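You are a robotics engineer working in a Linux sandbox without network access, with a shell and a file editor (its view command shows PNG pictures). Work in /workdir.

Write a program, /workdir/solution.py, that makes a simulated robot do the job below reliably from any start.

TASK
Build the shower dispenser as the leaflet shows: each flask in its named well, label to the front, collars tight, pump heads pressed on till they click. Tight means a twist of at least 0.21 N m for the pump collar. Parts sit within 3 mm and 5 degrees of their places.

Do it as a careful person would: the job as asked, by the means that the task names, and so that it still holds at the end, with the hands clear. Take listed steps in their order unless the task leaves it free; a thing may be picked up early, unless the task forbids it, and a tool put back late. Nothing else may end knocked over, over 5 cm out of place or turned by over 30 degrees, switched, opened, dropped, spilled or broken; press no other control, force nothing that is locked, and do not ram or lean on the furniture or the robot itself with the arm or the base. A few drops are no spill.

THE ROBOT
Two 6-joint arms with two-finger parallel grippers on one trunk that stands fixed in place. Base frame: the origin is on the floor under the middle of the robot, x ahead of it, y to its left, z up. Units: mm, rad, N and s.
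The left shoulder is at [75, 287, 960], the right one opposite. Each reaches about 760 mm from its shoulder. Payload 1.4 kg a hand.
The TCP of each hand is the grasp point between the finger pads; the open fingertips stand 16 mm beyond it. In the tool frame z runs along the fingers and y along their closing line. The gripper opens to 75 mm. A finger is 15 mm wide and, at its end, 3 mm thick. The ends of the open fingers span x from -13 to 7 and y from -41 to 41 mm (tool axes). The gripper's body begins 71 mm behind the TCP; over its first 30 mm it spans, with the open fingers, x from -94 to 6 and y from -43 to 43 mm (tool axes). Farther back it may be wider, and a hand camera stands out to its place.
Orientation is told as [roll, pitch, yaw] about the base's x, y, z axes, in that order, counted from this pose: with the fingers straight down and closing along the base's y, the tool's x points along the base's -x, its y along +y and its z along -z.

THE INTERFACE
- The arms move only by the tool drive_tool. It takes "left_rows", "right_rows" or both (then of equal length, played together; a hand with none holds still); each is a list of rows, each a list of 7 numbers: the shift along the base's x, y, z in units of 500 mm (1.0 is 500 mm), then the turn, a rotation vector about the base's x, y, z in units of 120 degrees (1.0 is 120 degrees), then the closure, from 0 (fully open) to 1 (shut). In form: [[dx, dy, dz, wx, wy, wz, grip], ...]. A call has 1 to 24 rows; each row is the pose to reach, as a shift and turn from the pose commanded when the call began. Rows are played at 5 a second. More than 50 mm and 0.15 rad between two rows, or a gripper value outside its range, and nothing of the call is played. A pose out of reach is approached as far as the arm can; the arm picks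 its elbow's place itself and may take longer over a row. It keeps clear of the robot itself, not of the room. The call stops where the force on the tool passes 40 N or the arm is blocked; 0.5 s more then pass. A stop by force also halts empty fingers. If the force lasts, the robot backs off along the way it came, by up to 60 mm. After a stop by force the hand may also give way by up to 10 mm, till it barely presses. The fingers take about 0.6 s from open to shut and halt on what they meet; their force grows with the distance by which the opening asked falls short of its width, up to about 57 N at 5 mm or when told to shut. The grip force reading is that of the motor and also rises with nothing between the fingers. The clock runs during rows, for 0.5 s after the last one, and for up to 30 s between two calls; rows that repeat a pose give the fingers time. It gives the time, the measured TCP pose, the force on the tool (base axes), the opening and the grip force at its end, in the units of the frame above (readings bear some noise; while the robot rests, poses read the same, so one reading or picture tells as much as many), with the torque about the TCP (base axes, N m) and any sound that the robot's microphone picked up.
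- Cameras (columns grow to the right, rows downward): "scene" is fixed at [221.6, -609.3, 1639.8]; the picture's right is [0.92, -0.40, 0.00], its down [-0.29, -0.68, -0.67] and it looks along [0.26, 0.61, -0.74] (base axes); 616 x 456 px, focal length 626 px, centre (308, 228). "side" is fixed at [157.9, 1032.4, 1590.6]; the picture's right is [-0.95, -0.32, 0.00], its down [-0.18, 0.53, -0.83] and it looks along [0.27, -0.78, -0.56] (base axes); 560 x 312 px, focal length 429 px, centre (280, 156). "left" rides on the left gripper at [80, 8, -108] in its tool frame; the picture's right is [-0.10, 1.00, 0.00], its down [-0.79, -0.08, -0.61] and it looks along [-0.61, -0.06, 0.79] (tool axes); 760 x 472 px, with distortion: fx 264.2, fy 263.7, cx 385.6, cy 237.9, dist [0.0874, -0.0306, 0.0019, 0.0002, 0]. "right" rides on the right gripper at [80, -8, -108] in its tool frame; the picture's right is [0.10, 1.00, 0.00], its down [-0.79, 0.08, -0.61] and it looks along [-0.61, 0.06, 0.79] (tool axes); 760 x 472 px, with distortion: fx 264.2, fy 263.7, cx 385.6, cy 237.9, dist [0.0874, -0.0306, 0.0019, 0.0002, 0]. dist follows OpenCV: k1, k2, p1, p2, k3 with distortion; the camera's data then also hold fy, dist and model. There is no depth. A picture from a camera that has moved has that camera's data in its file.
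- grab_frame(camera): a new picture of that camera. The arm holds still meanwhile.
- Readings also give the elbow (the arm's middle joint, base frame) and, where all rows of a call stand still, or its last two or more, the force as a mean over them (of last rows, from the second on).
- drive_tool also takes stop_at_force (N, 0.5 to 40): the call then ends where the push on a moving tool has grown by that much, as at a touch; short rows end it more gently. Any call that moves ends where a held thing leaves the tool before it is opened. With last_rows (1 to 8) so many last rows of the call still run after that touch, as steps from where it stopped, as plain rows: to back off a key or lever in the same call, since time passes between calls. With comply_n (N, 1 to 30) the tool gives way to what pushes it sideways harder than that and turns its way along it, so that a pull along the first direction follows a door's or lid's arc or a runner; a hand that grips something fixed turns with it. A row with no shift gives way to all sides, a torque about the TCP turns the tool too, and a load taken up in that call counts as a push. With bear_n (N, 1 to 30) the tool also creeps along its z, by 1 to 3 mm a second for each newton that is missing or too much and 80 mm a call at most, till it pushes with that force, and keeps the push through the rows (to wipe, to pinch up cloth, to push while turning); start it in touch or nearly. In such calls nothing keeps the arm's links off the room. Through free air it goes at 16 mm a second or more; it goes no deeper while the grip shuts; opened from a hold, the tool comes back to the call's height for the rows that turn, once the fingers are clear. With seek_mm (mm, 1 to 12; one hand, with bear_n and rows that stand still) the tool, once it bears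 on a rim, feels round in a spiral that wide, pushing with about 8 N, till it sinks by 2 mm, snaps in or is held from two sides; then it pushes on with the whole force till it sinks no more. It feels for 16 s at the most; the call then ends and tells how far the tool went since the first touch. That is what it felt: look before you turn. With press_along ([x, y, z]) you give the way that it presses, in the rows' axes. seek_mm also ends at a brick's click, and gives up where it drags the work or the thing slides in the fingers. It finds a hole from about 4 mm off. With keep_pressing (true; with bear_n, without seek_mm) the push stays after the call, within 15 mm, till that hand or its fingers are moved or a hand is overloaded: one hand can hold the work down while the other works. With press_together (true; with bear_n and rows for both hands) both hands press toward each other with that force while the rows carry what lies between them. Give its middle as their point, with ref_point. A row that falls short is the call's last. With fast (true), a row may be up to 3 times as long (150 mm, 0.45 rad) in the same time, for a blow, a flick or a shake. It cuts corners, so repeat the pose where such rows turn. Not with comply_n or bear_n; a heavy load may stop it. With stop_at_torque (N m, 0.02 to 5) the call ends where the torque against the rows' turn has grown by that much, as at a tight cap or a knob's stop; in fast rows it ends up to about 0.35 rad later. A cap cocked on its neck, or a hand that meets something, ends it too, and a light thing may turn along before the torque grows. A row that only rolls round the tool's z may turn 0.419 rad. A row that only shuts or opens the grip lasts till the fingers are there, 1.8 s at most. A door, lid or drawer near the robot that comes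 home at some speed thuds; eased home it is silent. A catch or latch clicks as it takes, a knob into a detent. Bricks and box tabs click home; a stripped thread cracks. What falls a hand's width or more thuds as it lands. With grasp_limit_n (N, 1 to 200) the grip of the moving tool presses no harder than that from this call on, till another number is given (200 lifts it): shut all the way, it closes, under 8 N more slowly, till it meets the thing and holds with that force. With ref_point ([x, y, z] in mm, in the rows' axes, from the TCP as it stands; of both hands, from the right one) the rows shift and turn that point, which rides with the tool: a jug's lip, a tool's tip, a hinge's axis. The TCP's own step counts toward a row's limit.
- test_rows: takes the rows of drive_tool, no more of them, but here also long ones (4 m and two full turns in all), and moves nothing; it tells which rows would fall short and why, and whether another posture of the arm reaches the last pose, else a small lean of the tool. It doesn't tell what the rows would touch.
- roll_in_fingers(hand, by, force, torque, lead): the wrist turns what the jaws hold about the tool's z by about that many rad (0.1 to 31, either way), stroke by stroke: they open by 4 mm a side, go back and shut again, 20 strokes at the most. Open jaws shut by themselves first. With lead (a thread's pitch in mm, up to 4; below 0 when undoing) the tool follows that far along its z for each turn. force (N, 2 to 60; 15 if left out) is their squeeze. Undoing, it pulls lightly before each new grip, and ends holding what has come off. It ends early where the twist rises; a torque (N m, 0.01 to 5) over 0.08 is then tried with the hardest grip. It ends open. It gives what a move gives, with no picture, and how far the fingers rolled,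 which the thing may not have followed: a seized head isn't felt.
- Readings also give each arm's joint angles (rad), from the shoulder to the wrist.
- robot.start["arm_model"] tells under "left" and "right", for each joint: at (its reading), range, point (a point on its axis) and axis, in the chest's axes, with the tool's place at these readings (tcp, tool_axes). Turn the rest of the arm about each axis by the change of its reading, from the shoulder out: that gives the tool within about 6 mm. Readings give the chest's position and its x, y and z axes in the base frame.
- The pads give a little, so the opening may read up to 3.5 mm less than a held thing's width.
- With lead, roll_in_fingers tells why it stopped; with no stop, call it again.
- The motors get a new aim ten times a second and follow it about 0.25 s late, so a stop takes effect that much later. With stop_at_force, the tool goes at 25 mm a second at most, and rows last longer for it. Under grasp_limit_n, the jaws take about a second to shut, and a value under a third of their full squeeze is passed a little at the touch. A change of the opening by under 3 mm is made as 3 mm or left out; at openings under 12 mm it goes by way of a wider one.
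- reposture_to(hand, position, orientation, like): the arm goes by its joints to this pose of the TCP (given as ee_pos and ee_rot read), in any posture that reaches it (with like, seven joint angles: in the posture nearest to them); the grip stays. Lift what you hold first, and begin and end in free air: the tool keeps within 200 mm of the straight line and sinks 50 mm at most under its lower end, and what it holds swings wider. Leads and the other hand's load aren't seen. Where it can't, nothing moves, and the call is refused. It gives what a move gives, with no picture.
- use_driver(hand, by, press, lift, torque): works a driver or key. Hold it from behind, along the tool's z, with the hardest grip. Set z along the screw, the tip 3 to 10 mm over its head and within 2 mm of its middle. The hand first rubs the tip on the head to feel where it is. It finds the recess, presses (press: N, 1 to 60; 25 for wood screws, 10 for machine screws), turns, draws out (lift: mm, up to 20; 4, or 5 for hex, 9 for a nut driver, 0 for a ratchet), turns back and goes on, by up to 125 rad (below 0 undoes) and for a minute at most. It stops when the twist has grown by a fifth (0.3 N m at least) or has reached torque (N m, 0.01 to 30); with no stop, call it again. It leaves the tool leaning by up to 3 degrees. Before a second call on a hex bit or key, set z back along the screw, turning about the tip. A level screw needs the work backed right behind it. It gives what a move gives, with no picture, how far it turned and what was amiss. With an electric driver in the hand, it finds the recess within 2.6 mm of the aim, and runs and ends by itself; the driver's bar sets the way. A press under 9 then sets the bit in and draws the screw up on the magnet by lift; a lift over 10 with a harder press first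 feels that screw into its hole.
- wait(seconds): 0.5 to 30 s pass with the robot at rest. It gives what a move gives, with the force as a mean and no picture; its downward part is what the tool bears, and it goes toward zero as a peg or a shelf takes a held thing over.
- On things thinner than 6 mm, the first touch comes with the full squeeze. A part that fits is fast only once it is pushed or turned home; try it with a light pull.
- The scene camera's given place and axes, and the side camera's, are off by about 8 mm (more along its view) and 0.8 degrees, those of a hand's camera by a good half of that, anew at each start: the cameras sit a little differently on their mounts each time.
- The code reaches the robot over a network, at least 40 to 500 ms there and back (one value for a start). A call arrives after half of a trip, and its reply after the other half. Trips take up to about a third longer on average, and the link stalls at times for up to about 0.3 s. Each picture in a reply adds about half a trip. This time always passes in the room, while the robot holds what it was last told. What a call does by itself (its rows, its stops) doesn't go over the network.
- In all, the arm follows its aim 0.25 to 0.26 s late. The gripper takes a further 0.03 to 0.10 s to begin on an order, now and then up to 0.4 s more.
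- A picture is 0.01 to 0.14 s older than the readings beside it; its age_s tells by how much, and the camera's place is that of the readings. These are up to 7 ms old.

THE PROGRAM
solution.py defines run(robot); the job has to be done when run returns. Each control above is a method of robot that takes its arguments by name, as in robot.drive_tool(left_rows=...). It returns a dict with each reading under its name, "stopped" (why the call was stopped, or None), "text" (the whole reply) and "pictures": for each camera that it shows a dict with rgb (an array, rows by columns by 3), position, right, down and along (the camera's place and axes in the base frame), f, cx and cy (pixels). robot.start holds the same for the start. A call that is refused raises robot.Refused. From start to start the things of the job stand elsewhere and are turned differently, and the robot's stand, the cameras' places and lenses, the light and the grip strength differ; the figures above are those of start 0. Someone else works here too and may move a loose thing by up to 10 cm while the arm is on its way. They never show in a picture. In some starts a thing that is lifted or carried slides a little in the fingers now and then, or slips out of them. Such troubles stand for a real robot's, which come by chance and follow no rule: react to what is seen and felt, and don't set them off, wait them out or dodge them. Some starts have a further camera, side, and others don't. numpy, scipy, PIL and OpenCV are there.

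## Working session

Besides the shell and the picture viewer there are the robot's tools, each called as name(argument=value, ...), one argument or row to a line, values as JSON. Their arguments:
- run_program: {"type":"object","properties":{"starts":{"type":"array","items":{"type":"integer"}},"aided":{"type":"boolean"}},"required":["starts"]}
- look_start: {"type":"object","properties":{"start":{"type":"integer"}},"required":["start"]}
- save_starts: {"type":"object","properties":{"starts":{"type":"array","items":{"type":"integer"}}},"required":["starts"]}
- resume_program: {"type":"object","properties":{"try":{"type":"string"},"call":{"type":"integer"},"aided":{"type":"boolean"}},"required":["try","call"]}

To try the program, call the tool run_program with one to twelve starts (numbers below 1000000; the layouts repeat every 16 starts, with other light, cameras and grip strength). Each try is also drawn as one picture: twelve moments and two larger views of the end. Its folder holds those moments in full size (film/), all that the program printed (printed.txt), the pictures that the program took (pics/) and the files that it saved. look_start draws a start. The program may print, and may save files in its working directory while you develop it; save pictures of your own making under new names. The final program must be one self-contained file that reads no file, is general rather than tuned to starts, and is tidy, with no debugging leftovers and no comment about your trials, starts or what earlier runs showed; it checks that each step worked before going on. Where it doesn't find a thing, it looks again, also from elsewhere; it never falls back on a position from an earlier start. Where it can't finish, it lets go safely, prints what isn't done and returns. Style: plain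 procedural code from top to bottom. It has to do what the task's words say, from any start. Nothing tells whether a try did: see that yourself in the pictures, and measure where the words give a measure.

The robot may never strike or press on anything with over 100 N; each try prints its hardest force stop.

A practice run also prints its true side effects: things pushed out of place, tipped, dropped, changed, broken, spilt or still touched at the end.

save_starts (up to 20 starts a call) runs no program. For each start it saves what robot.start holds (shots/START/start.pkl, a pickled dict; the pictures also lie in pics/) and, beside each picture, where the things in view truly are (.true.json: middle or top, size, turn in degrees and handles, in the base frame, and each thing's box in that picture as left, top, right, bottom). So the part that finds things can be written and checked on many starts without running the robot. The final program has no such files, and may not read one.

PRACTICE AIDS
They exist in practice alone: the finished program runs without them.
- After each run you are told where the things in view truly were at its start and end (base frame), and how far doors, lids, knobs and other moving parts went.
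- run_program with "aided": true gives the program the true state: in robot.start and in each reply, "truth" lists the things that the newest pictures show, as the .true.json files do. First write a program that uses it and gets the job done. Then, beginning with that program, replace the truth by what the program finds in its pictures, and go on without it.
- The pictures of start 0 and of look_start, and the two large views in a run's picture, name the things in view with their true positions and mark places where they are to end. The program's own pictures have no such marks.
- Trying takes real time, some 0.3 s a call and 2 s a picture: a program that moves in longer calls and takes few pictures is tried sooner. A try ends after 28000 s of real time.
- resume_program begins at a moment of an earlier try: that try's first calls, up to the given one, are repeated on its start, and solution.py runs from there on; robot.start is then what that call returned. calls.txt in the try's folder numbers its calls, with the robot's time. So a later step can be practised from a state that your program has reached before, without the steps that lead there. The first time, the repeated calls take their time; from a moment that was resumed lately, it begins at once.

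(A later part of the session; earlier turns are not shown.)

```bash
cd /workdir/dev; cat src/20_arm.py
```

```text
# ---------------------------------------------------------------- the arms and their errors

UPPER_ARM, FOREARM, WRIST_LINK = 264.0, 252.2, 74.0
WRIST_IN_TOOL = np.array([-44.0, 0.0, -166.3])
LINK_MASSES = np.array([1.5, 1.0, 0.45, 0.4, 0.75])
FLASK_MASS = 0.1
JOINT_GIVE = np.degrees(1 / np.array([300, 500, 260, 14, 14, 12]))  # degrees per N m


def posture(hand, tool):
    """Joint points and axes for a tool pose in the base frame, and the room left to the arm's limits."""
    foot = S["feet"][hand]
    wrist, fingers = apply(tool, WRIST_IN_TOOL), tool[:3, 2]
    out = unit((wrist - foot) * [1, 1, 0])
    across = np.array([-out[1], out[0], 0.0])
    pitch = np.arctan2(fingers @ out, -fingers[2])
    shoulder = foot + 20 * out
    knuckle = wrist - WRIST_LINK * (out * np.sin(pitch) - UP * np.cos(pitch))
    span = norm(knuckle - shoulder)
    bend = np.arccos(np.clip((span ** 2 - UPPER_ARM ** 2 - FOREARM ** 2) / (2 * UPPER_ARM * FOREARM), -1, 1))
    lift = (np.arctan2((knuckle - shoulder) @ out, knuckle[2] - shoulder[2])
            - np.arctan2(FOREARM * np.sin(bend), UPPER_ARM + FOREARM * np.cos(bend)))
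    elbow = shoulder + UPPER_ARM * (out * np.sin(lift) + UP * np.cos(lift))
    swing_axis = out * np.cos(pitch) + UP * np.sin(pitch)
    wrist_pitch = np.pi - pitch - lift - bend - 0.24
    roll = np.arctan2(swing_axis @ tool[:3, 1], -swing_axis @ tool[:3, 0])
    angles = min(1.535 - abs(wrist_pitch), 2.059 - abs(roll), 1.3 - abs(np.arcsin(fingers @ across)), 2.7 - bend)
    points = np.array([foot, shoulder, elbow, knuckle, wrist, wrist + 35 * fingers])
    axes = np.array([UP, across, across, across, swing_axis, fingers])
    return points, axes, min(UPPER_ARM + FOREARM - span, 200 * angles)


def read_pose(hand):
    """The tool's pose as the motors tell it, in the base frame."""
    R = Rotation.from_euler("xyz", S["reading"][hand + "_ee_rot"]).as_matrix()
    return frame(R @ np.diag([-1.0, 1.0, -1.0]), S["reading"][hand + "_ee_pos"])


def given_pose(picture):
    axes = np.array([picture["right"], picture["down"], picture["along"]]).T
    return frame(Rotation.from_matrix(axes).as_matrix(), picture["position"])


REST_SPREAD = np.array([0.8, 0.8, 0.8, 0.2, 0.2, 0.2])


def start_calibration():
    """Sets up the unknowns: the board's pose, the cameras' mounts, the joints' offsets and sag."""
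    start = S["robot"].start
    S["feet"] = {hand: np.array([*start["arm_model"][hand]["point"][0][:2], start["chest position"][2]])
                 for hand in HANDS}
    unknowns = {"board": ([0, 0, BOARD_HEIGHT, 0], [20, 20, 2, 2])}
    S["mounts"] = {}
    for camera, picture in start["pictures"].items():
        if camera in HANDS:
            S["mounts"][camera] = inv(read_pose(camera)) @ given_pose(picture)
            unknowns["mount", camera] = ([0] * 6, [4.5] * 3 + [0.4] * 3)
            unknowns["offset", camera] = ([0] * 6, [1.2, 1.2, 2, 2, 2, 2])
            unknowns["sag", camera] = ([0, 0.07, 0.3, 0.8, 0.8, 0], [0, 0.04, 0.12, 0.3, 0.4, 0])
            unknowns["rest", camera] = ([0] * 6, REST_SPREAD)
        else:
            S["mounts"][camera] = given_pose(picture)
            unknowns["mount", camera] = ([0] * 6, [8, 8, 14] + [0.8] * 3)
    ends = np.cumsum([len(mean) for mean, _ in unknowns.values()])
    S["slots"] = {key: slice(end - len(unknowns[key][0]), end) for key, end in zip(unknowns, ends)}
    S["errors"] = np.concatenate([mean for mean, _ in unknowns.values()]).astype(float)
    S["doubt"] = np.diag(np.concatenate([spread for _, spread in unknowns.values()]) ** 2)
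    S["first doubt"] = np.zeros_like(S["doubt"])
    for key, slot in S["slots"].items():
        if key[0] == "rest":
            S["first doubt"][slot, slot] = 25 * S["doubt"][slot, slot]
    S["looked from"] = {hand: read_pose(hand) for hand in HANDS}


def board_pose(errors):
    return at(*errors[S["slots"]["board"]])


def true_pose(hand, tool, errors):
    """Where the tool is on the board when the motors read this pose."""
    points, axes, _ = posture(hand, tool)
    held = S["held"][hand]
    masses = np.r_[LINK_MASSES, FLASK_MASS if held and held["kind"] == "flask" else 0]
    centres = np.vstack([(points[1:-1] + points[2:]) / 2, points[-1] + 35 * axes[-1], tool[:3, 3]])
    offset, sag = errors[S["slots"]["offset", hand]], errors[S["slots"]["sag", hand]]
    T = tool @ from_six(errors[S["slots"]["rest", hand]])
    for j in range(5, -1, -1):
        lever = masses[max(j - 1, 0):] @ (centres[max(j - 1, 0):] - points[j])
        torque = 9.81e-3 * (lever[0] * axes[j, 1] - lever[1] * axes[j, 0])
        T = about(points[j], axes[j] * (offset[j] + sag[j] * torque)) @ T
    return inv(board_pose(errors)) @ T


def tool_pose(hand):
    return true_pose(hand, read_pose(hand), S["errors"])


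def pose_to_read(hand, T, rounds=3):
    """The reading at which the tool is at pose T on the board."""
    tool = board_pose(S["errors"]) @ T
    for _ in range(rounds):
        tool = tool @ inv(true_pose(hand, tool, S["errors"])) @ T
    return tool


def foot_of(hand):
    return apply(inv(board_pose(S["errors"])), S["feet"][hand])


def askew(hand, T):
    """The angle between a tool's heading and the way in which its arm reaches out."""
    out = T[:3, 3] - foot_of(hand)
    return wrap(yaw_of(T) - np.degrees(np.arctan2(out[1], out[0])))


def joint_torques(hand, tool, load):
    points, axes, _ = posture(hand, tool)
    force, torque = load.reshape(2, 3) @ board_pose(S["errors"])[:3, :3].T
    return ((np.cross(tool[:3, 3] - points, force) / 1000 + torque) * axes).sum(1)


def aim_for_load(hand, tool, load):
    """The aim at which the soft arm, held at this reading, exerts a force and torque given in the board's axes."""
    points, axes, _ = posture(hand, tool)
    angles = joint_torques(hand, tool, load) * JOINT_GIVE
    for j in range(5, -1, -1):
        tool = about(points[j], axes[j] * angles[j]) @ tool
    return tool


def mount_pose(camera, errors):
    return S["mounts"][camera] @ from_six(errors[S["slots"]["mount", camera]])


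def camera_pose(camera, errors):
    carrier = true_pose(camera, read_pose(camera), errors) if camera in HANDS else inv(board_pose(errors))
    return carrier @ mount_pose(camera, errors)


def opening(hand):
    return S["reading"][hand + "_width"]


def pose_of(part):
    """A part's pose on the board; that of a held part is kept in the tool's frame."""
    for hand in HANDS:
        if S["held"][hand] is part:
            return tool_pose(hand) @ part["pose"]
    return part["pose"]


def set_pose(part, T):
    for hand in HANDS:
        if S["held"][hand] is part:
            T = inv(tool_pose(hand)) @ T
    part["pose"] = T


def parts_but(ignore):
    return [part for part in S["parts"] if not any(part is other for other in ignore)]


def placed(pieces, T):
    """The planes of convex pieces that stand at pose T."""
    back = inv(T)
    return [one["planes"] @ back for one in pieces]


def hand_solids(hand):
    T = tool_pose(hand)
    solids = placed(PALM_PIECES, T) + placed([CAMERA_PIECE], T @ mount_pose(hand, S["errors"]))
    for side, pieces in FINGER_PIECES.items():
        solids += placed(pieces, T @ at(0, side * opening(hand) / 2))
    return solids
```

```bash
cd /workdir/dev; cat src/30_see.py
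```

```text
# ---------------------------------------------------------------- fitting shapes to pictures
# A view is a picture with its camera's pose and the hands' solids at that moment. A mark is a
# point on an edge of a shape: rows of (point, next point along the edge, next point across it
# toward the brighter side, 1 if that side is known).

def project(view, points):
    X = (points - view["pose"][:3, 3]) @ view["pose"][:3, :3]
    depth = np.maximum(X[..., 2], 1.0)
    x, y = X[..., 0] / depth, X[..., 1] / depth
    k1, k2, p1, p2, k3 = view.get("dist", np.zeros(5))
    r = np.minimum(x * x + y * y, 3.0)
    gain = 1 + r * (k1 + r * (k2 + r * k3))
    u = view["f"] * (x * gain + 2 * p1 * x * y + p2 * (r + 2 * x * x)) + view["cx"] - 0.5
    v = view.get("fy", view["f"]) * (y * gain + p1 * (r + 2 * y * y) + 2 * p2 * x * y) + view["cy"] - 0.5
    return np.stack([u, v], -1)


def sample(view, pixels):
    """Colours at a two-dimensional array of pixel places."""
    pixels = pixels.astype(np.float32)
    return cv2.remap(view["image"], pixels[..., 0], pixels[..., 1], cv2.INTER_LINEAR,
                     borderMode=cv2.BORDER_REPLICATE)


def crossed(points, eye, solids, behind=False):
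    """Which lines of sight meet a solid in front of their point (with behind: or beyond it)."""
    hit = np.zeros(len(points), bool)
    for planes in solids:
        here, there = points @ planes[:, :3].T + planes[:, 3], planes[:, :3] @ eye + planes[:, 3]
        if not behind and ((here > 0).all(0) & (there > 0)).any():
            continue
        slope = np.where(abs(there - here) < 1e-9, 1e-9, there - here)
        enter = np.where(slope < 0, -here / slope, -9.0 if behind else 0.0).max(1, initial=-9.0 if behind else 0.0)
        hit |= enter < np.where(slope > 0, -here / slope, 1.0).min(1, initial=1.0)
    return hit


def in_sight(view, points, ignore=()):
    """Which points lie in the picture and are hidden by no hand and no part."""
    eye, pixels = view["pose"][:3, 3], project(view, points)
    inside = ((pixels > 3) & (pixels < np.array(view["image"].shape[1::-1]) - 4)).all(1)
    inside &= (points - eye) @ view["pose"][:3, 2] > 25
    solids = list(view["hands"])
    for part in parts_but(ignore):
        solids += placed(SHAPES[part["kind"]]["pieces"], pose_of(part))
    inside[inside] = ~crossed(points[inside] + 1.5 * unit(eye - points[inside]), eye, solids)
    return inside


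def marks_along(edges, middle, eye, spacing, inside):
    way = edges[:, 1] - edges[:, 0]
    ray = unit(edges.mean(1) - eye)
    lengths = norm(way - ray * (way * ray).sum(1, keepdims=True), axis=1)
    ends = np.cumsum(lengths)
    steps = np.arange(spacing / 2, lengths.sum(), spacing)
    k = np.searchsorted(ends, steps)
    points = edges[k, 1] - way[k] * ((ends[k] - steps) / lengths[k])[:, None]
    across = 0.5 * unit(middle - points) * (inside or -1)
    return np.column_stack([points, points + 0.5 * unit(way[k]), points + across, np.full(len(k), abs(inside))])


def moved_marks(T, marks):
    return np.column_stack([apply(T, marks[:, :9].reshape(-1, 3)).reshape(-1, 9), marks[:, 9]])


def shape_marks(kind, T, view):
    """Marks, in the shape's own frame, on the outline and the lines that it shows at pose T."""
    shape, eye = SHAPES[kind], apply(inv(T), view["pose"][:3, 3])
    found = []
    for one in shape["pieces"]:
        lit = one["faces"] @ np.r_[eye, 1] > 0
        middle = one["points"].mean(0)
        marks = marks_along(one["edges"][lit[:, 0] != lit[:, 1]], middle, eye, shape["spacing"], shape["inside"])
        outward = unit(np.cross(marks[:, 3:6] - marks[:, :3], marks[:, :3] - eye))
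        outward *= np.sign(((marks[:, :3] - middle) * outward).sum(1, keepdims=True))
        others = [other["planes"] for other in shape["pieces"] if other is not one]
        found.append(marks[~crossed(marks[:, :3] + 0.7 * outward, eye, others, behind=True)])
    for line in shape["lines"]:
        if unit(eye - line["middle"]) @ line["facing"] > 0.2:
            found.append(marks_along(line["edges"], line["middle"], eye, shape["spacing"], line["inside"]))
    return np.vstack(found)


def seen_marks(kind, T, view, ignore=()):
    marks = shape_marks(kind, T, view)
    return marks[in_sight(view, apply(T, marks[:, :3]), ignore)]


def marks_in_picture(view, T, marks):
    """Pixel places of marks and the edges' normals there."""
    pixels = project(view, apply(T, marks[:, :9].reshape(-1, 3, 3)))
    normals = unit(pixels[:, 1] - pixels[:, 0])[:, ::-1] * [-1, 1]
    flip = ((pixels[:, 2] - pixels[:, 0]) * normals).sum(1) < 0
    return pixels[:, 0], np.where(flip[:, None], -normals, normals)


def edge_maps(view, spread):
    """How much edge lies within spread pixels, for 16 signed and 8 unsigned directions."""
    if spread not in view["maps"]:
        image = cv2.GaussianBlur(view["image"], (0, 0), 0.8)
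        gx, gy = cv2.Sobel(image, -1, 1, 0) / 8, cv2.Sobel(image, -1, 0, 1) / 8
        channel = (gx * gx + gy * gy).argmax(2)[..., None]
        gx, gy = (np.take_along_axis(g, channel, 2)[..., 0] for g in (gx, gy))
        size = np.hypot(gx, gy) + 1e-6
        strength = size ** 2 / (size ** 2 + (2 + 0.03 * image.max(2)) ** 2)
        maps = []
        for angle in np.arange(16, dtype=np.float32) * np.pi / 8:
            one = strength * cv2.pow(np.maximum(gx * np.cos(angle) + gy * np.sin(angle), 0) / size, 12)
            maps.append(cv2.dilate(one, np.ones((spread + 1, spread + 1)))[::spread // 2, ::spread // 2])
        maps += [np.maximum(maps[k], maps[k + 8]) for k in range(8)]
        maps = [cv2.GaussianBlur(one, (0, 0), 1.0) - 0.6 * cv2.blur(one, (13, 13)) for one in maps]
        view["maps"][spread] = np.pad(np.array(maps, np.float16), ((0, 0), (1, 1), (1, 1)))
    return view["maps"][spread]


def edge_score(view, pixels, normals, signed, spread):
    """Sum of the edge under each set of marks; pixels has one row of places for each set."""
    maps = edge_maps(view, spread)
    way = np.round(np.arctan2(normals[:, 1], normals[:, 0]) * 8 / np.pi).astype(int) % 16
    cells = (pixels / (spread // 2) + 1.5).astype(int)
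    return maps[np.where(signed > 0, way, 16 + way % 8), np.clip(cells[..., 1], 0, maps.shape[1] - 1),
                np.clip(cells[..., 0], 0, maps.shape[2] - 1)].sum(-1, dtype=np.float32)


def edges_across(view, pixels, normals, signed):
    """Places and strengths of the picture's edges on a short line across each mark."""
    steps = np.arange(-7, 7.1, 0.5)
    line = pixels[:, None] + steps[:, None] * normals[:, None]
    along = normals[:, None, ::-1] * [-1, 1]
    colours = sum(sample(view, line + k * along) for k in (-1.5, -0.5, 0.5, 1.5)) / 4
    slope = 2 * ndimage.gaussian_filter1d(colours, 1.2, axis=1, order=1)
    size = np.sqrt((slope ** 2).mean(2)) * ((signed[:, None] == 0) | (slope @ [2, 1, 0] > 0))
    strength = size ** 2 / (size ** 2 + (1.5 + 0.015 * colours.max(2).mean(1, keepdims=True)) ** 2)
    strength *= np.sqrt(size / (ndimage.maximum_filter1d(size, 11, axis=1) + 1e-6))
    before, here, after = size[:, 2:-4], size[:, 3:-3], size[:, 4:-2]
    places = steps[3:-3] + 0.25 * np.clip((before - after) / np.minimum(before - 2 * here + after, -1e-6), -1, 1)
    return places, strength[:, 3:-3] * ((here >= before) & (here > after))


def pixel_rates(view, T, marks):
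    """How the marks move in the picture as the shape shifts and turns in its own frame."""
    pixels = [project(view, apply(T @ from_six(0.01 * x), marks[:, :3])) for x in np.eye(7, 6, -1)]
    return np.stack(pixels[1:], -1) * 100 - pixels[0][..., None] * 100


def guesses(sights, T, doubt):
    """Searches the range of doubt for deviations from pose T at which the marks lie on edges."""
    values, vectors = np.linalg.eigh(doubt)
    root = vectors * np.sqrt(np.maximum(values, 0))
    thinned = []
    for view, marks in sights:
        marks = marks[::len(marks) // 200 + 1]
        thinned.append((view, *marks_in_picture(view, T, marks), marks[:, 9], pixel_rates(view, T, marks) @ root))
    across = np.vstack([np.einsum("ni,nik->nk", normals, rates) for _, _, normals, _, rates in thinned])
    values, ways = np.linalg.eigh(across.T @ across / len(across))
    reach = np.sqrt(np.maximum(values, 1e-9))

    def score(trials, spread):
        total = sum(edge_score(view, pixels + np.tensordot(trials, rates, (-1, -1)), normals, signed, spread)
                    for view, pixels, normals, signed, rates in thinned)
        return total / len(across) - 0.002 * (trials ** 2).sum(-1)

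    best = 1.2 * S["random"].normal(size=(3000 if reach.max() > 5 else 600, 6))
    for spread in [size for size in (8, 4) if size < 1.5 * reach.max()] + [2]:
        best = best[np.argsort(-score(best, spread))[:5 * spread]]
        for shrink in (1.0, 1.4, 1.8, 2.2):
            sizes = np.minimum(0.5, 0.5 * spread / reach / shrink)
            trials = best[:, None] + (S["random"].normal(size=(len(best), 25, 6)) * sizes) @ ways.T
            trials[:, 0] = best
            best = trials[np.arange(len(best)), score(trials, spread).argmax(1)]
    return best[np.argsort(-score(best, 2))[:3]] @ root.T


def snap_to_edges(sights, T, x, doubt, slacks):
    """Refines the deviation x from pose T. Gives it, its certainty, and how well each mark fits."""
    prior = inv(doubt)
    for slack in slacks:
        pose, rates, places, strengths = T @ from_six(x), [], [], []
        for view, marks in sights:
            pixels, normals = marks_in_picture(view, pose, marks)
            rates.append(np.einsum("ni,nik->nk", normals, pixel_rates(view, pose, marks)))
            found = edges_across(view, pixels, normals, marks[:, 9])
            places.append(found[0])
            strengths.append(found[1])
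        rates, places, strengths = np.vstack(rates), np.vstack(places), np.vstack(strengths)
        step, rows = np.zeros(6), np.arange(len(rates))
        for _ in range(4):
            weights = strengths / (1 + ((places - (rates @ step)[:, None]) / slack) ** 2) ** 2
            nearest = weights.argmax(1)
            weights = weights[rows, nearest]
            certainty = (rates.T * weights) @ rates + prior
            step = np.linalg.solve(certainty, (rates.T * weights) @ places[rows, nearest] - prior @ x)
        x = to_six(from_six(x) @ from_six(step))
    return x, certainty, weights


def fit(marks_at, T, views, doubt):
    """Fits a shape that is expected at pose T to the views; marks_at(pose, view) gives its marks.

    Gives the deviation in the shape's frame, the doubt left and the share of marks that lie on edges.
    """
    def sights_at(pose):
        return [(view, marks) for view in views for marks in [marks_at(pose, view)] if len(marks) >= 12]

    sights = sights_at(T)
    if not sights:
        return np.zeros(6), doubt, 0.0
    results = [snap_to_edges(sights, T, x, doubt, (2.0, 1.3, 0.9)) for x in [np.zeros(6), *guesses(sights, T, doubt)]]
    x = max(results, key=lambda result: result[2].sum() - 0.3 * result[0] @ inv(doubt) @ result[0])[0]
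    x, certainty, weights = snap_to_edges(sights_at(T @ from_six(x)) or sights, T, x, doubt, (1.3, 0.9, 0.7))
    return x, inv(certainty), weights.sum() / (len(weights) + 10)


def fit_part(kind, T, views, spread, ignore=()):
    """The pose near T at which a part fits the views best, and how well it fits.

    spread gives the likely deviations in the part's frame: six numbers, or rows of such.
    """
    spread = np.diag(spread) if np.ndim(spread) == 1 else spread
    x, _, match = fit(lambda pose, view: seen_marks(kind, pose, view, ignore), T, views, spread.T @ spread)
    note("fit", kind, T, x, match, views, ignore, spread)  #DEV
    return T @ from_six(x), match


def calibrate(view, pose_for, marks_at, least):
    """Corrects the calibration from a fixed shape in the view; pose_for(errors) is the camera's pose."""
    for widen in (0.0, 0.0, 1.0, 0.0):
        pose = view["pose"] = pose_for(S["errors"])
        rates = np.array([to_six(pose @ inv(pose_for(S["errors"] + 1e-3 * step))) * 1e3
                          for step in np.eye(len(S["errors"]))]).T
        prior = S["doubt"] + widen * S["first doubt"]
        doubt = rates @ prior @ rates.T
        x, left, match = fit(marks_at, np.eye(4), [view], doubt)
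        note("cal", view, widen, to_six(inv(pose) @ inv(from_six(x)) @ pose), match)  #DEV
        if match < least:
            continue
        gain = prior @ rates.T @ inv(doubt)
        S["errors"], S["doubt"] = S["errors"] + gain @ x, prior
        if norm(x[3:]) < 1.0:
            S["doubt"] = prior - gain @ (doubt - left) @ gain.T
            view["pose"] = pose_for(S["errors"])
            return True
    view["pose"] = pose_for(S["errors"])
    return False


def new_view(camera, picture):
    return {**picture, "camera": camera, "image": picture["rgb"].astype(np.float32), "maps": {}, "hands": []}


def find_fingers(view):
    """Finds from the open fingers' outline how a hand's camera sits on its mount."""
    hand, marks = view["camera"], []
    for (a, b, outside), side in itertools.product(FINGER_OUTLINE, (1, -1)):
        points = (np.linspace(a, b, 16) + [0, opening(hand) / 2, 0]) * [1, side, 1]
        marks.append(np.column_stack([points, points + 0.5 * unit(points[-1] - points[0]),
                                      points + [0, 0.5 * side * outside, 0], np.ones(16)]))
    calibrate(view, lambda errors: mount_pose(hand, errors), lambda *_: np.vstack(marks), 0.5)


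def locate(view):
    """Finds the camera's pose from the board, the holder and the rack."""
    camera = view["camera"]
    if camera in HANDS:
        # What the arm's model leaves unexplained fades as the arm moves away from its last picture.
        distance, angle = apart(read_pose(camera), S["looked from"][camera])
        S["looked from"][camera] = read_pose(camera)
        keep, rest = np.exp(-0.03 - distance / 200 - angle / 50), S["slots"]["rest", camera]
        S["errors"][rest] *= keep
        S["doubt"][rest] *= keep
        S["doubt"][:, rest] *= keep
        S["doubt"][rest, rest] += (1 - keep ** 2) * np.diag(REST_SPREAD ** 2)

    def kit_marks(pose, _):
        view["hands"] = hand_solids("left") + hand_solids("right")
        return np.vstack([moved_marks(part["pose"], seen_marks(part["kind"], part["pose"], view))
                          for part in (S["holder"], S["rack"])])

    view["located"] = calibrate(view, lambda errors: camera_pose(camera, errors), kit_marks, 0.45)
    view["hands"] = hand_solids("left") + hand_solids("right")
    return view


def look(camera):
    return locate(new_view(camera, S["robot"].grab_frame(camera=camera)["pictures"][camera]))


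def scan(kind, views, poses, reach, step, spread, ignore=()):
    """Slides the shape around each of the poses. Gives (score, pose) of each one's best place, best first."""
    line = np.arange(-reach, reach + 0.1, step)
    shifts = np.array([(x, y, 0) for x in line for y in line])
    results = []
    for T in poses:
        total, count = np.zeros(len(shifts)), 40
        for view in views:
            marks = seen_marks(kind, T, view, ignore)
            if len(marks):
                normals = marks_in_picture(view, T, marks)[1]
                pixels = project(view, apply(T, marks[:, :3]) + shifts[:, None])
                total += edge_score(view, pixels, normals, marks[:, 9], spread)
                count += len(marks)
        results.append((total.max() / count, at(*shifts[total.argmax()]) @ T))
    return sorted(results, key=lambda result: -result[0])


def find_board(view):
    """Searches a view for the board, anywhere on the table in front of the robot."""
    board = S["slots"]["board"]
    S["errors"][board] = [0, 0, BOARD_HEIGHT, 0]
    view["pose"], view["hands"] = camera_pose(view["camera"], S["errors"]), []
    poses = [at(550, y, 0, yaw) for y in (-170, 170) for yaw in np.arange(-30, 31, 2)]
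    T = scan("holder", [view], poses, 170, 10, 8, S["parts"])[0][1]
    S["errors"][board] = [*T[:2, 3], BOARD_HEIGHT, yaw_of(T)]
    return locate(view)["located"]
```

```bash
cd /workdir/dev; cat src/40_move.py src/50_find.py src/60_handle.py src/70_screw.py src/90_run.py
```

```text
# ---------------------------------------------------------------- moving the hands
# To keep clear of things, a hand, its arm and what it holds are covered with balls: rows of
# (centre, radius).

class Trouble(Exception):
    """A step that did not work out and may be tried again."""


def balls_along(a, b, radius, count):
    return np.column_stack([np.linspace(a, b, count), np.full(count, radius)])


def moved_balls(T, balls):
    return np.column_stack([apply(T, balls[:, :3]), balls[:, 3]])


def finger_balls():
    balls = []
    for z in np.arange(16, -66, -8):
        far, thick = (np.interp(-z, -FINGER_SECTIONS[:, 0], FINGER_SECTIONS[:, k]) for k in (1, 2))
        balls += [balls_along((far, y, z), (FINGER_NEAR_X, y, z), 0, int(3 - far / 9)) for y in (0, thick)]
    return np.vstack(balls)


def skin_balls(kind):
    edges = np.vstack([one["edges"] for one in SHAPES[kind]["pieces"]])
    points = np.linspace(edges[:, 0], edges[:, 1], 12).reshape(-1, 3)
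    points = points[np.unique((points / 6).round(), axis=0, return_index=True)[1]]
    return np.column_stack([points, np.zeros(len(points))])


FINGER_BALLS = finger_balls()
SKIN_BALLS = {kind: skin_balls(kind) for kind in SHAPES}
PALM_BALLS = np.vstack([balls_along((x, -36, -76), (x, 36, -76), 15, 5) for x in (-6, -25, -44, -63, -82)]
                       + [balls_along((-44, 0, -115), (-44, 0, -215), 40, 4)])


def hand_balls(hand, width):
    """The balls of a hand at that opening and of what it holds, in the tool frame."""
    camera = apply(S["mounts"][hand], (0, 0, -14))
    finger = FINGER_BALLS + [0, width / 2, 0, 0]
    balls = [finger, finger * [1, -1, 1, 1], PALM_BALLS, [[*camera, 19]], balls_along(camera, (-20, 0, -122), 8, 7)]
    if S["held"][hand]:
        balls.append(moved_balls(S["held"][hand]["pose"], SKIN_BALLS[S["held"][hand]["kind"]]))
    return np.vstack(balls)


def arm_at(hand, T):
    """Coarse balls of the whole arm with its tool at T, and the room left to the arm's limits."""
    points, _, room = posture(hand, pose_to_read(hand, T, 1))
    points = apply(inv(board_pose(S["errors"])), points)
    links = [balls_along(points[k], points[k + 1], 48, 6) for k in (1, 2, 3)]
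    tool = np.array([(-5, -25, -5, 25), (-5, 25, -5, 25), (-40, -20, -65, 56), (-40, 20, -65, 56),
                     (-44, 0, -150, 50), (85, 0, -118, 25), (35, 0, -118, 20)], float)
    return np.vstack(links + [moved_balls(T, tool)]), room


def between_balls(a, b):
    return (norm(a[:, None, :3] - b[:, :3], axis=2) - a[:, 3:] - b[:, 3]).min()


def boxed(pieces, T):
    corners = [apply(T, one["points"]) for one in pieces]
    return [(planes, points.min(0), points.max(0)) for planes, points in zip(placed(pieces, T), corners)]


def obstacles(ignore=()):
    """The solids of the parts that stand about, each with its bounding box."""
    return [solid for part in parts_but([*ignore, *S["held"].values()])
            for solid in boxed(SHAPES[part["kind"]]["pieces"], part["pose"])]


def gap(balls, solids, least=25.0):
    """The distance between balls and solids, if it is less than least."""
    lows, highs = balls[:, :3] - balls[:, 3:], balls[:, :3] + balls[:, 3:]
    lowest, highest = lows.min(0), highs.max(0)
    for planes, low, high in solids:
        if (highest > low - least).all() and (lowest < high + least).all():
            near = balls[((highs > low - least) & (lows < high + least)).all(1)]
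            least = ((near[:, :3] @ planes[:, :3].T + planes[:, 3]).max(1) - near[:, 3]).min(initial=least)
    return least


GROUND = boxed(GROUND_PIECES, np.eye(4))


def clearance(balls, T, solids):
    balls = moved_balls(T, balls)
    return gap(balls, solids) if gap(balls, GROUND) > 2.5 else -1.0


def plan_way(hand, goal):
    """Poses on a way to the goal that is in reach and clear of the parts and the other arm, or None."""
    start, balls, solids = tool_pose(hand), hand_balls(hand, opening(hand)), obstacles()
    other = arm_at(OTHER[hand], tool_pose(OTHER[hand]))[0]

    def margins(T):
        arm, room = arm_at(hand, T)
        return np.array([gap(moved_balls(T, balls), solids + GROUND), between_balls(arm, other), room])

    at_start, at_goal = margins(start), margins(goal)
    if (at_goal < [0, 15, 0]).any():
        return None

    def free(T):
        near_ends = np.minimum(at_start + 0.1 * apart(T, start)[0], at_goal + 0.1 * apart(T, goal)[0]) - 4
        return (margins(T) > np.minimum([16, 25, 3], near_ends)).all()

    foot = apply(inv(board_pose(S["errors"])), S["feet"][hand])

    def detour(T, back, height):
        shift = back * unit((foot - T[:3, 3]) * [1, 1, 0])
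        return at(*shift[:2], max(0, height - T[2, 3])) @ T

    def leg(A, B):
        poses = between(A, B, 15, 5)
        return all(free(T) for T in poses[1::3] + poses[::3] + poses[2::3])

    if leg(start, goal):
        return [goal]
    options = list(itertools.product((0, 40, 80, 130), (0, 130, 180, 230, 280)))
    firsts = [T for option in options for T in [detour(start, *option)] if leg(start, T)]
    lasts = [T for option in options for T in [detour(goal, *option)] if leg(T, goal)]
    for A, B in sorted(itertools.product(firsts, lasts),
                       key=lambda via: apart(start, via[0])[0] + apart(*via)[0] + apart(via[1], goal)[0]):
        if leg(A, B):
            return [A, A, B, B, goal]
    return None


def command(hand, aims, **options):
    """Sends the motors through aims in the base frame."""
    for first in range(0, len(aims), 24):
        start, batch = S["aim"][hand], aims[first:first + 24]
        rows = [np.r_[(aim[:3, 3] - start[:3, 3]) / 500, turn_vector(aim[:3, :3] @ start[:3, :3].T) / 120,
                      S["closure"][hand]].tolist() for aim in batch]
        S["reading"] = S["robot"].drive_tool(**{hand + "_rows": rows}, **options)
        S["aim"][hand] = batch[-1]
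        S["heard"] += S["reading"]["text"]
        if S["reading"]["stopped"] or "out of reach" in S["reading"]["text"]:
            S["aim"][hand] = read_pose(hand)
            raise Trouble(f"the {hand} hand stopped short ({S['reading']['stopped'] or 'out of reach'})")


def drive(hand, poses, step=35.0):
    """Moves the tool through poses; the motors' aim keeps the lead that it has over the tool."""
    lead, aims = inv(read_pose(hand)) @ S["aim"][hand], [S["aim"][hand]]
    for T in poses:
        aims += between(aims[-1], pose_to_read(hand, T) @ lead, step)
    command(hand, aims[1:])


def bear(hand, poses, load=(0, 0, 0, 0, 0, 0), step=8.0):
    """Moves the tool through poses while it pushes and twists on what it touches with a load (N, N m)."""
    aims = [S["aim"][hand]]
    for T in poses:
        aims += between(aims[-1], aim_for_load(hand, pose_to_read(hand, T), np.array(load, float)), step)
    command(hand, aims[1:])


def settle(hand, goal, within=1.0):
    """Moves straight to the goal and corrects until the tool is that near to it (mm and degrees)."""
    for _ in range(5):
        if max(apart(tool_pose(hand), goal)) < within:
            return
        drive(hand, [goal], 12)
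    if max(apart(tool_pose(hand), goal)) > within + 3:
        raise Trouble(f"the {hand} hand does not get to its place")


def travel(hand, goal, may_park=True):
    """Takes the tool through free air to the goal; the other arm makes way if it has to."""
    if max(apart(tool_pose(hand), goal)) < 5:
        return
    poses = plan_way(hand, goal)
    if poses is None and may_park:
        park(OTHER[hand])
        poses = plan_way(hand, goal)
    if poses is None:
        raise Trouble(f"no free way for the {hand} hand")
    drive(hand, poses)


def park(hand):
    travel(hand, inv(board_pose(S["errors"])) @ hand_pose((320, 340 * HANDS[hand], 990), -20 * HANDS[hand], 30), False)


def set_jaws(hand, width, force=200):
    S["closure"][hand] = float(np.clip(1 - width / 75, 0, 1))
    command(hand, [S["aim"][hand]], grasp_limit_n=force)


def felt(hand):
    """Force and torque on the tool, in the board's axes."""
    R = board_pose(S["errors"])[:3, :3]
    return np.r_[S["reading"][hand + "_wrist_force"] @ R, S["reading"][hand + "_ft_torque"] @ R]


def watch(hand, point, bearing, elevation, distance, other_poses=()):
    """Aims a hand's camera at a point from about that side, clear of the other hand's coming poses."""
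    balls, solids, other = hand_balls(hand, 75), obstacles(), OTHER[hand]
    other_arm = np.vstack([arm_at(other, T)[0] for T in [tool_pose(other), *other_poses]])
    options = itertools.product(range(-90, 91, 15), (-10, 0, 12, 24), (0, 40, 80, 140), (-36, -18, 0, 18, 36))
    for swing, rise, farther, aside in sorted(options, key=lambda option: norm(np.divide(option, (20, 15, 45, 30)))):
        way = turn([0, 0, bearing + swing]) @ turn([0, elevation + rise, 0])[:, 0]
        eye = point - (distance + farther) * way
        T = hand_pose(eye, bearing + swing + aside, 70 - elevation - rise) @ at(*-S["mounts"][hand][:3, 3])
        arm, room = arm_at(hand, T)
        if room < 12 or between_balls(arm, other_arm) < 40 or gap(moved_balls(T, balls), solids + GROUND) < 24:
            continue
        if crossed(np.array([point - 45 * way]), eye, [solid[0] for solid in solids])[0]:
            continue
        log("watch", hand, point, bearing + swing, elevation + rise, distance + farther, aside)  #DEV
        travel(hand, T)
        if opening(hand) < 70:
            set_jaws(hand, 75)
        return
    park(hand)


# ---------------------------------------------------------------- finding the parts

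YAWS = {"flask": range(0, 90, 15), "stem": [0], "collar": [0], "head": range(0, 360, 30)}


def ground_at(x, y):
    return 0.0 if (np.abs([x, y]) < BOARD_HALF).all() else TABLE_Z


def standing(shift, yaw):
    """The spread of a part that stands upright on a known level."""
    return [shift, shift, 0.1, 0.1, 0.1, yaw]


def search(kind, views, centre, reach, count):
    """Adds up to count parts of a kind that stand within reach of a place and aren't known yet."""
    line = np.arange(25 - reach, reach, 50)
    poses = [at(x, y, ground_at(x, y), yaw) for x in centre[0] + line for y in centre[1] + line for yaw in YAWS[kind]]
    tried, fits = [], []
    for score, T in scan(kind, views, poses, 27, 3, 4):
        if len(tried) < 8 + 2 * count and all(apart(T, other)[0] > 10 for other in tried):
            if gap(moved_balls(T, SKIN_BALLS[kind]), obstacles()) > -5:
                tried.append(T)
                DEV["quiet"] = True  #DEV
                T, match = fit_part(kind, at(*T[:2, 3], ground_at(*T[:2, 3]), yaw_of(T)), views, standing(4, 15))
                DEV["quiet"] = False  #DEV
                fits.append((T, (score + match) / 2))
    log("search", kind, [(*T[:2, 3].round(1).tolist(), round(float(yaw_of(T))), round(float(m), 2)) for T, m in sorted(fits, key=lambda r: -r[1])[:count + 2]])  #DEV
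    found = []
    for T, match in sorted(fits, key=lambda result: -result[1]):
        if match > 0.36 and len(found) < count and gap(moved_balls(T, SKIN_BALLS[kind]), obstacles()) > -3:
            found.append({"kind": kind, "pose": T})
            S["parts"].append(found[-1])
    return found


def refit(part, views, spread, least=0.3):
    """Corrects a part's pose from the views. Tells whether it is there."""
    T, match = fit_part(part["kind"], pose_of(part), views, spread, [part])
    if match >= least:
        set_pose(part, T)
    return match >= least


def in_fingers(part, slide):
    """The spread of a held part, which may slide and swing between the pads."""
    P = part["pose"]
    motions = np.diag([slide, 0.7, slide, 0.7, 1.5 * slide, 0.7])
    rows = [to_six(inv(P) @ from_six(0.01 * motion) @ P) * 100 for motion in motions]
    return np.array(rows + [[0, 0, 0, 0, 0, 4 if part["kind"] == "head" else 0]])


def fixed_views():
    return [view for camera in S["mounts"] if camera not in HANDS for view in [look(camera)] if view["located"]]


# ---------------------------------------------------------------- picking up and setting in

# tips: how far beyond the part's axis and how high the fingertips' lowest corners lie;
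# approach: the last, straight way along the fingers; depth: how far the part goes into its seat.
HANDLING = {
    "flask": {"hand": "left", "tips": (10, 60), "approach": 70, "depth": 37, "squeeze": 35,
              "headings": range(0, 360, 90)},
    "stem": {"hand": "right", "tips": (2, 101), "approach": 50, "depth": STEM_FLANGE, "squeeze": 25,
             "headings": range(-90, 91, 15)},
    "collar": {"hand": "right", "tips": (3, 5), "approach": 50, "depth": 34, "squeeze": 30,
               "headings": range(-90, 91, 15)},
    "head": {"hand": "right", "tips": (3, 10), "approach": 50, "depth": 14, "squeeze": 40,
             "headings": [side + aside for side in (0, 180) for aside in (0, -15, 15, -30, 30)]},
}
ROUND = ("stem", "collar")
HOVER = 8.0


def grip_pose(kind, heading, lean):
    """The tool's pose in the frame of the part that it grips."""
    beyond, height = HANDLING[kind]["tips"]
    return at(0, 0, 0, heading) @ hand_pose((beyond, 0, height), 0, lean) @ at(-FINGER_NEAR_X, 0, -16)


def ease(hand, kind, T, lift, spare, solids):
    """How comfortably the hand, open by spare mm more than the part, comes to T and lifts from there."""
    approach = HANDLING[kind]["approach"]
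    poses = [raised(T, lift), T, T @ at(0, 0, -approach), T @ at(0, 0, -approach / 2)]
    room = 99.0
    for pose in poses[:3]:
        room = min(room, posture(hand, pose_to_read(hand, pose, 1))[2])
        if room < 5:
            return -np.inf
    balls = hand_balls(hand, SHAPES[kind]["width"] + spare)
    clear = min(clearance(balls, pose, solids) for pose in poses)
    return min(room, 40) / 4 + min(clear, 12) - abs(askew(hand, T)) / 30 if clear > 2.5 else -np.inf


def choose_grip(hand, part, seat):
    """The tool's poses at which to take a part and to leave it in its seat, or None if there are none."""
    kind, solids = part["kind"], obstacles([part])
    handling, best, choice = HANDLING[kind], -np.inf, None
    here = at(*part["pose"][:3, 3], 0 if kind in ROUND else yaw_of(part["pose"]))
    for lean in range(20, 71, 5):
        grips = [grip_pose(kind, heading, lean) for heading in handling["headings"]]
        taking = np.array([ease(hand, kind, here @ grip, 50, 18, solids) for grip in grips])
        leaving = np.array([ease(hand, kind, seat @ grip, handling["depth"] + HOVER, 12, solids) for grip in grips])
        i, j = (taking.argmax(), leaving.argmax()) if kind in ROUND else [(taking + leaving).argmax()] * 2
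        if taking[i] + leaving[j] - lean / 10 > best:
            best, choice = taking[i] + leaving[j] - lean / 10, (here @ grips[i], seat @ grips[j])
    log("grip", hand, kind, best, choice and [(round(yaw_of(T)), round(180 - tilt_of(T))) for T in choice])  #DEV
    return choice


def pick_up(hand, part, tool):
    kind = part["kind"]
    grip, width = inv(part["pose"]) @ tool, SHAPES[kind]["width"]
    back = at(0, 0, -HANDLING[kind]["approach"])
    travel(hand, tool @ back)
    set_jaws(hand, width + 18)
    if not refit(part, [look(hand)], standing(3, 0.1 if kind in ROUND else 4)):
        raise Trouble(f"the {kind} is no longer at its place")
    settle(hand, part["pose"] @ grip @ back, 5)
    settle(hand, part["pose"] @ grip @ at(0, 0, -8), 2.5)
    if not refit(part, [look(hand)], standing(2, 0.1 if kind in ROUND else 3)):
        drive(hand, [tool_pose(hand) @ back], 12)
        raise Trouble(f"the {kind} is no longer at its place")
    settle(hand, part["pose"] @ grip, 1.3)
    set_jaws(hand, 0, HANDLING[kind]["squeeze"])
    S["held"][hand] = part
    set_pose(part, part["pose"])
    bear(hand, [raised(tool_pose(hand), 50)])


def lower(hand, goal, heights):
    """Lowers the tool onto the goal in stages. Gives the height that is left where it comes to rest."""
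    for height in heights:
        drive(hand, [raised(goal, height)], 6)
        if tool_pose(hand)[2, 3] > goal[2, 3] + height + 3.5:
            break
    return tool_pose(hand)[2, 3] - goal[2, 3]


def let_go(hand):
    part = S["held"][hand]
    bear(hand, [tool_pose(hand)])
    part["pose"], S["held"][hand] = pose_of(part), None
    set_jaws(hand, SHAPES[part["kind"]]["width"] + 12)
    bear(hand, [tool_pose(hand) @ at(0, 0, -HANDLING[part["kind"]]["approach"])], step=12)


# ---------------------------------------------------------------- screwing a collar down

def choose_stroke(collar):
    """The hand, its lean and the widest range of headings through which it can turn the collar."""
    solids, here, choices = obstacles([collar]), at(*collar["pose"][:3, 3]), []
    for hand, lean in itertools.product(HANDS, range(15, 61, 5)):
        balls, first = hand_balls(hand, SHAPES["collar"]["width"] + 10), None
        for heading in range(130, -131, -5):
            T = here @ grip_pose("collar", heading, lean)
            if arm_at(hand, T)[1] < 8 or clearance(balls, T, solids) < 6:
                first = None
                continue
            first = heading if first is None else min(first, heading + 120)
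            choices.append((first - heading - 4 * lean - abs(askew(hand, T) + (first - heading) / 2) / 5,
                            hand, lean, first, heading))
    log("stroke", max(choices))  #DEV
    return max(choices)[1:]


def get_ready(robot):
    """Finds the board and calibrates the cameras from the first pictures."""
    holder, rack = {"kind": "holder", "pose": np.eye(4)}, {"kind": "rack", "pose": at(*RACK_PLACE)}
    S.update(robot=robot, reading=robot.start, holder=holder, rack=rack, parts=[holder, rack], heard="",
             held=dict.fromkeys(HANDS), closure=dict.fromkeys(HANDS, 0.0), random=np.random.default_rng(0))
    S["aim"] = {hand: read_pose(hand) for hand in HANDS}
    start_calibration()
    views = {camera: new_view(camera, picture) for camera, picture in robot.start["pictures"].items()}
    find_board(views["scene"])
    for hand in HANDS:
        find_fingers(views[hand])
    for camera in views:
        if camera != "scene":
            locate(views[camera])
```

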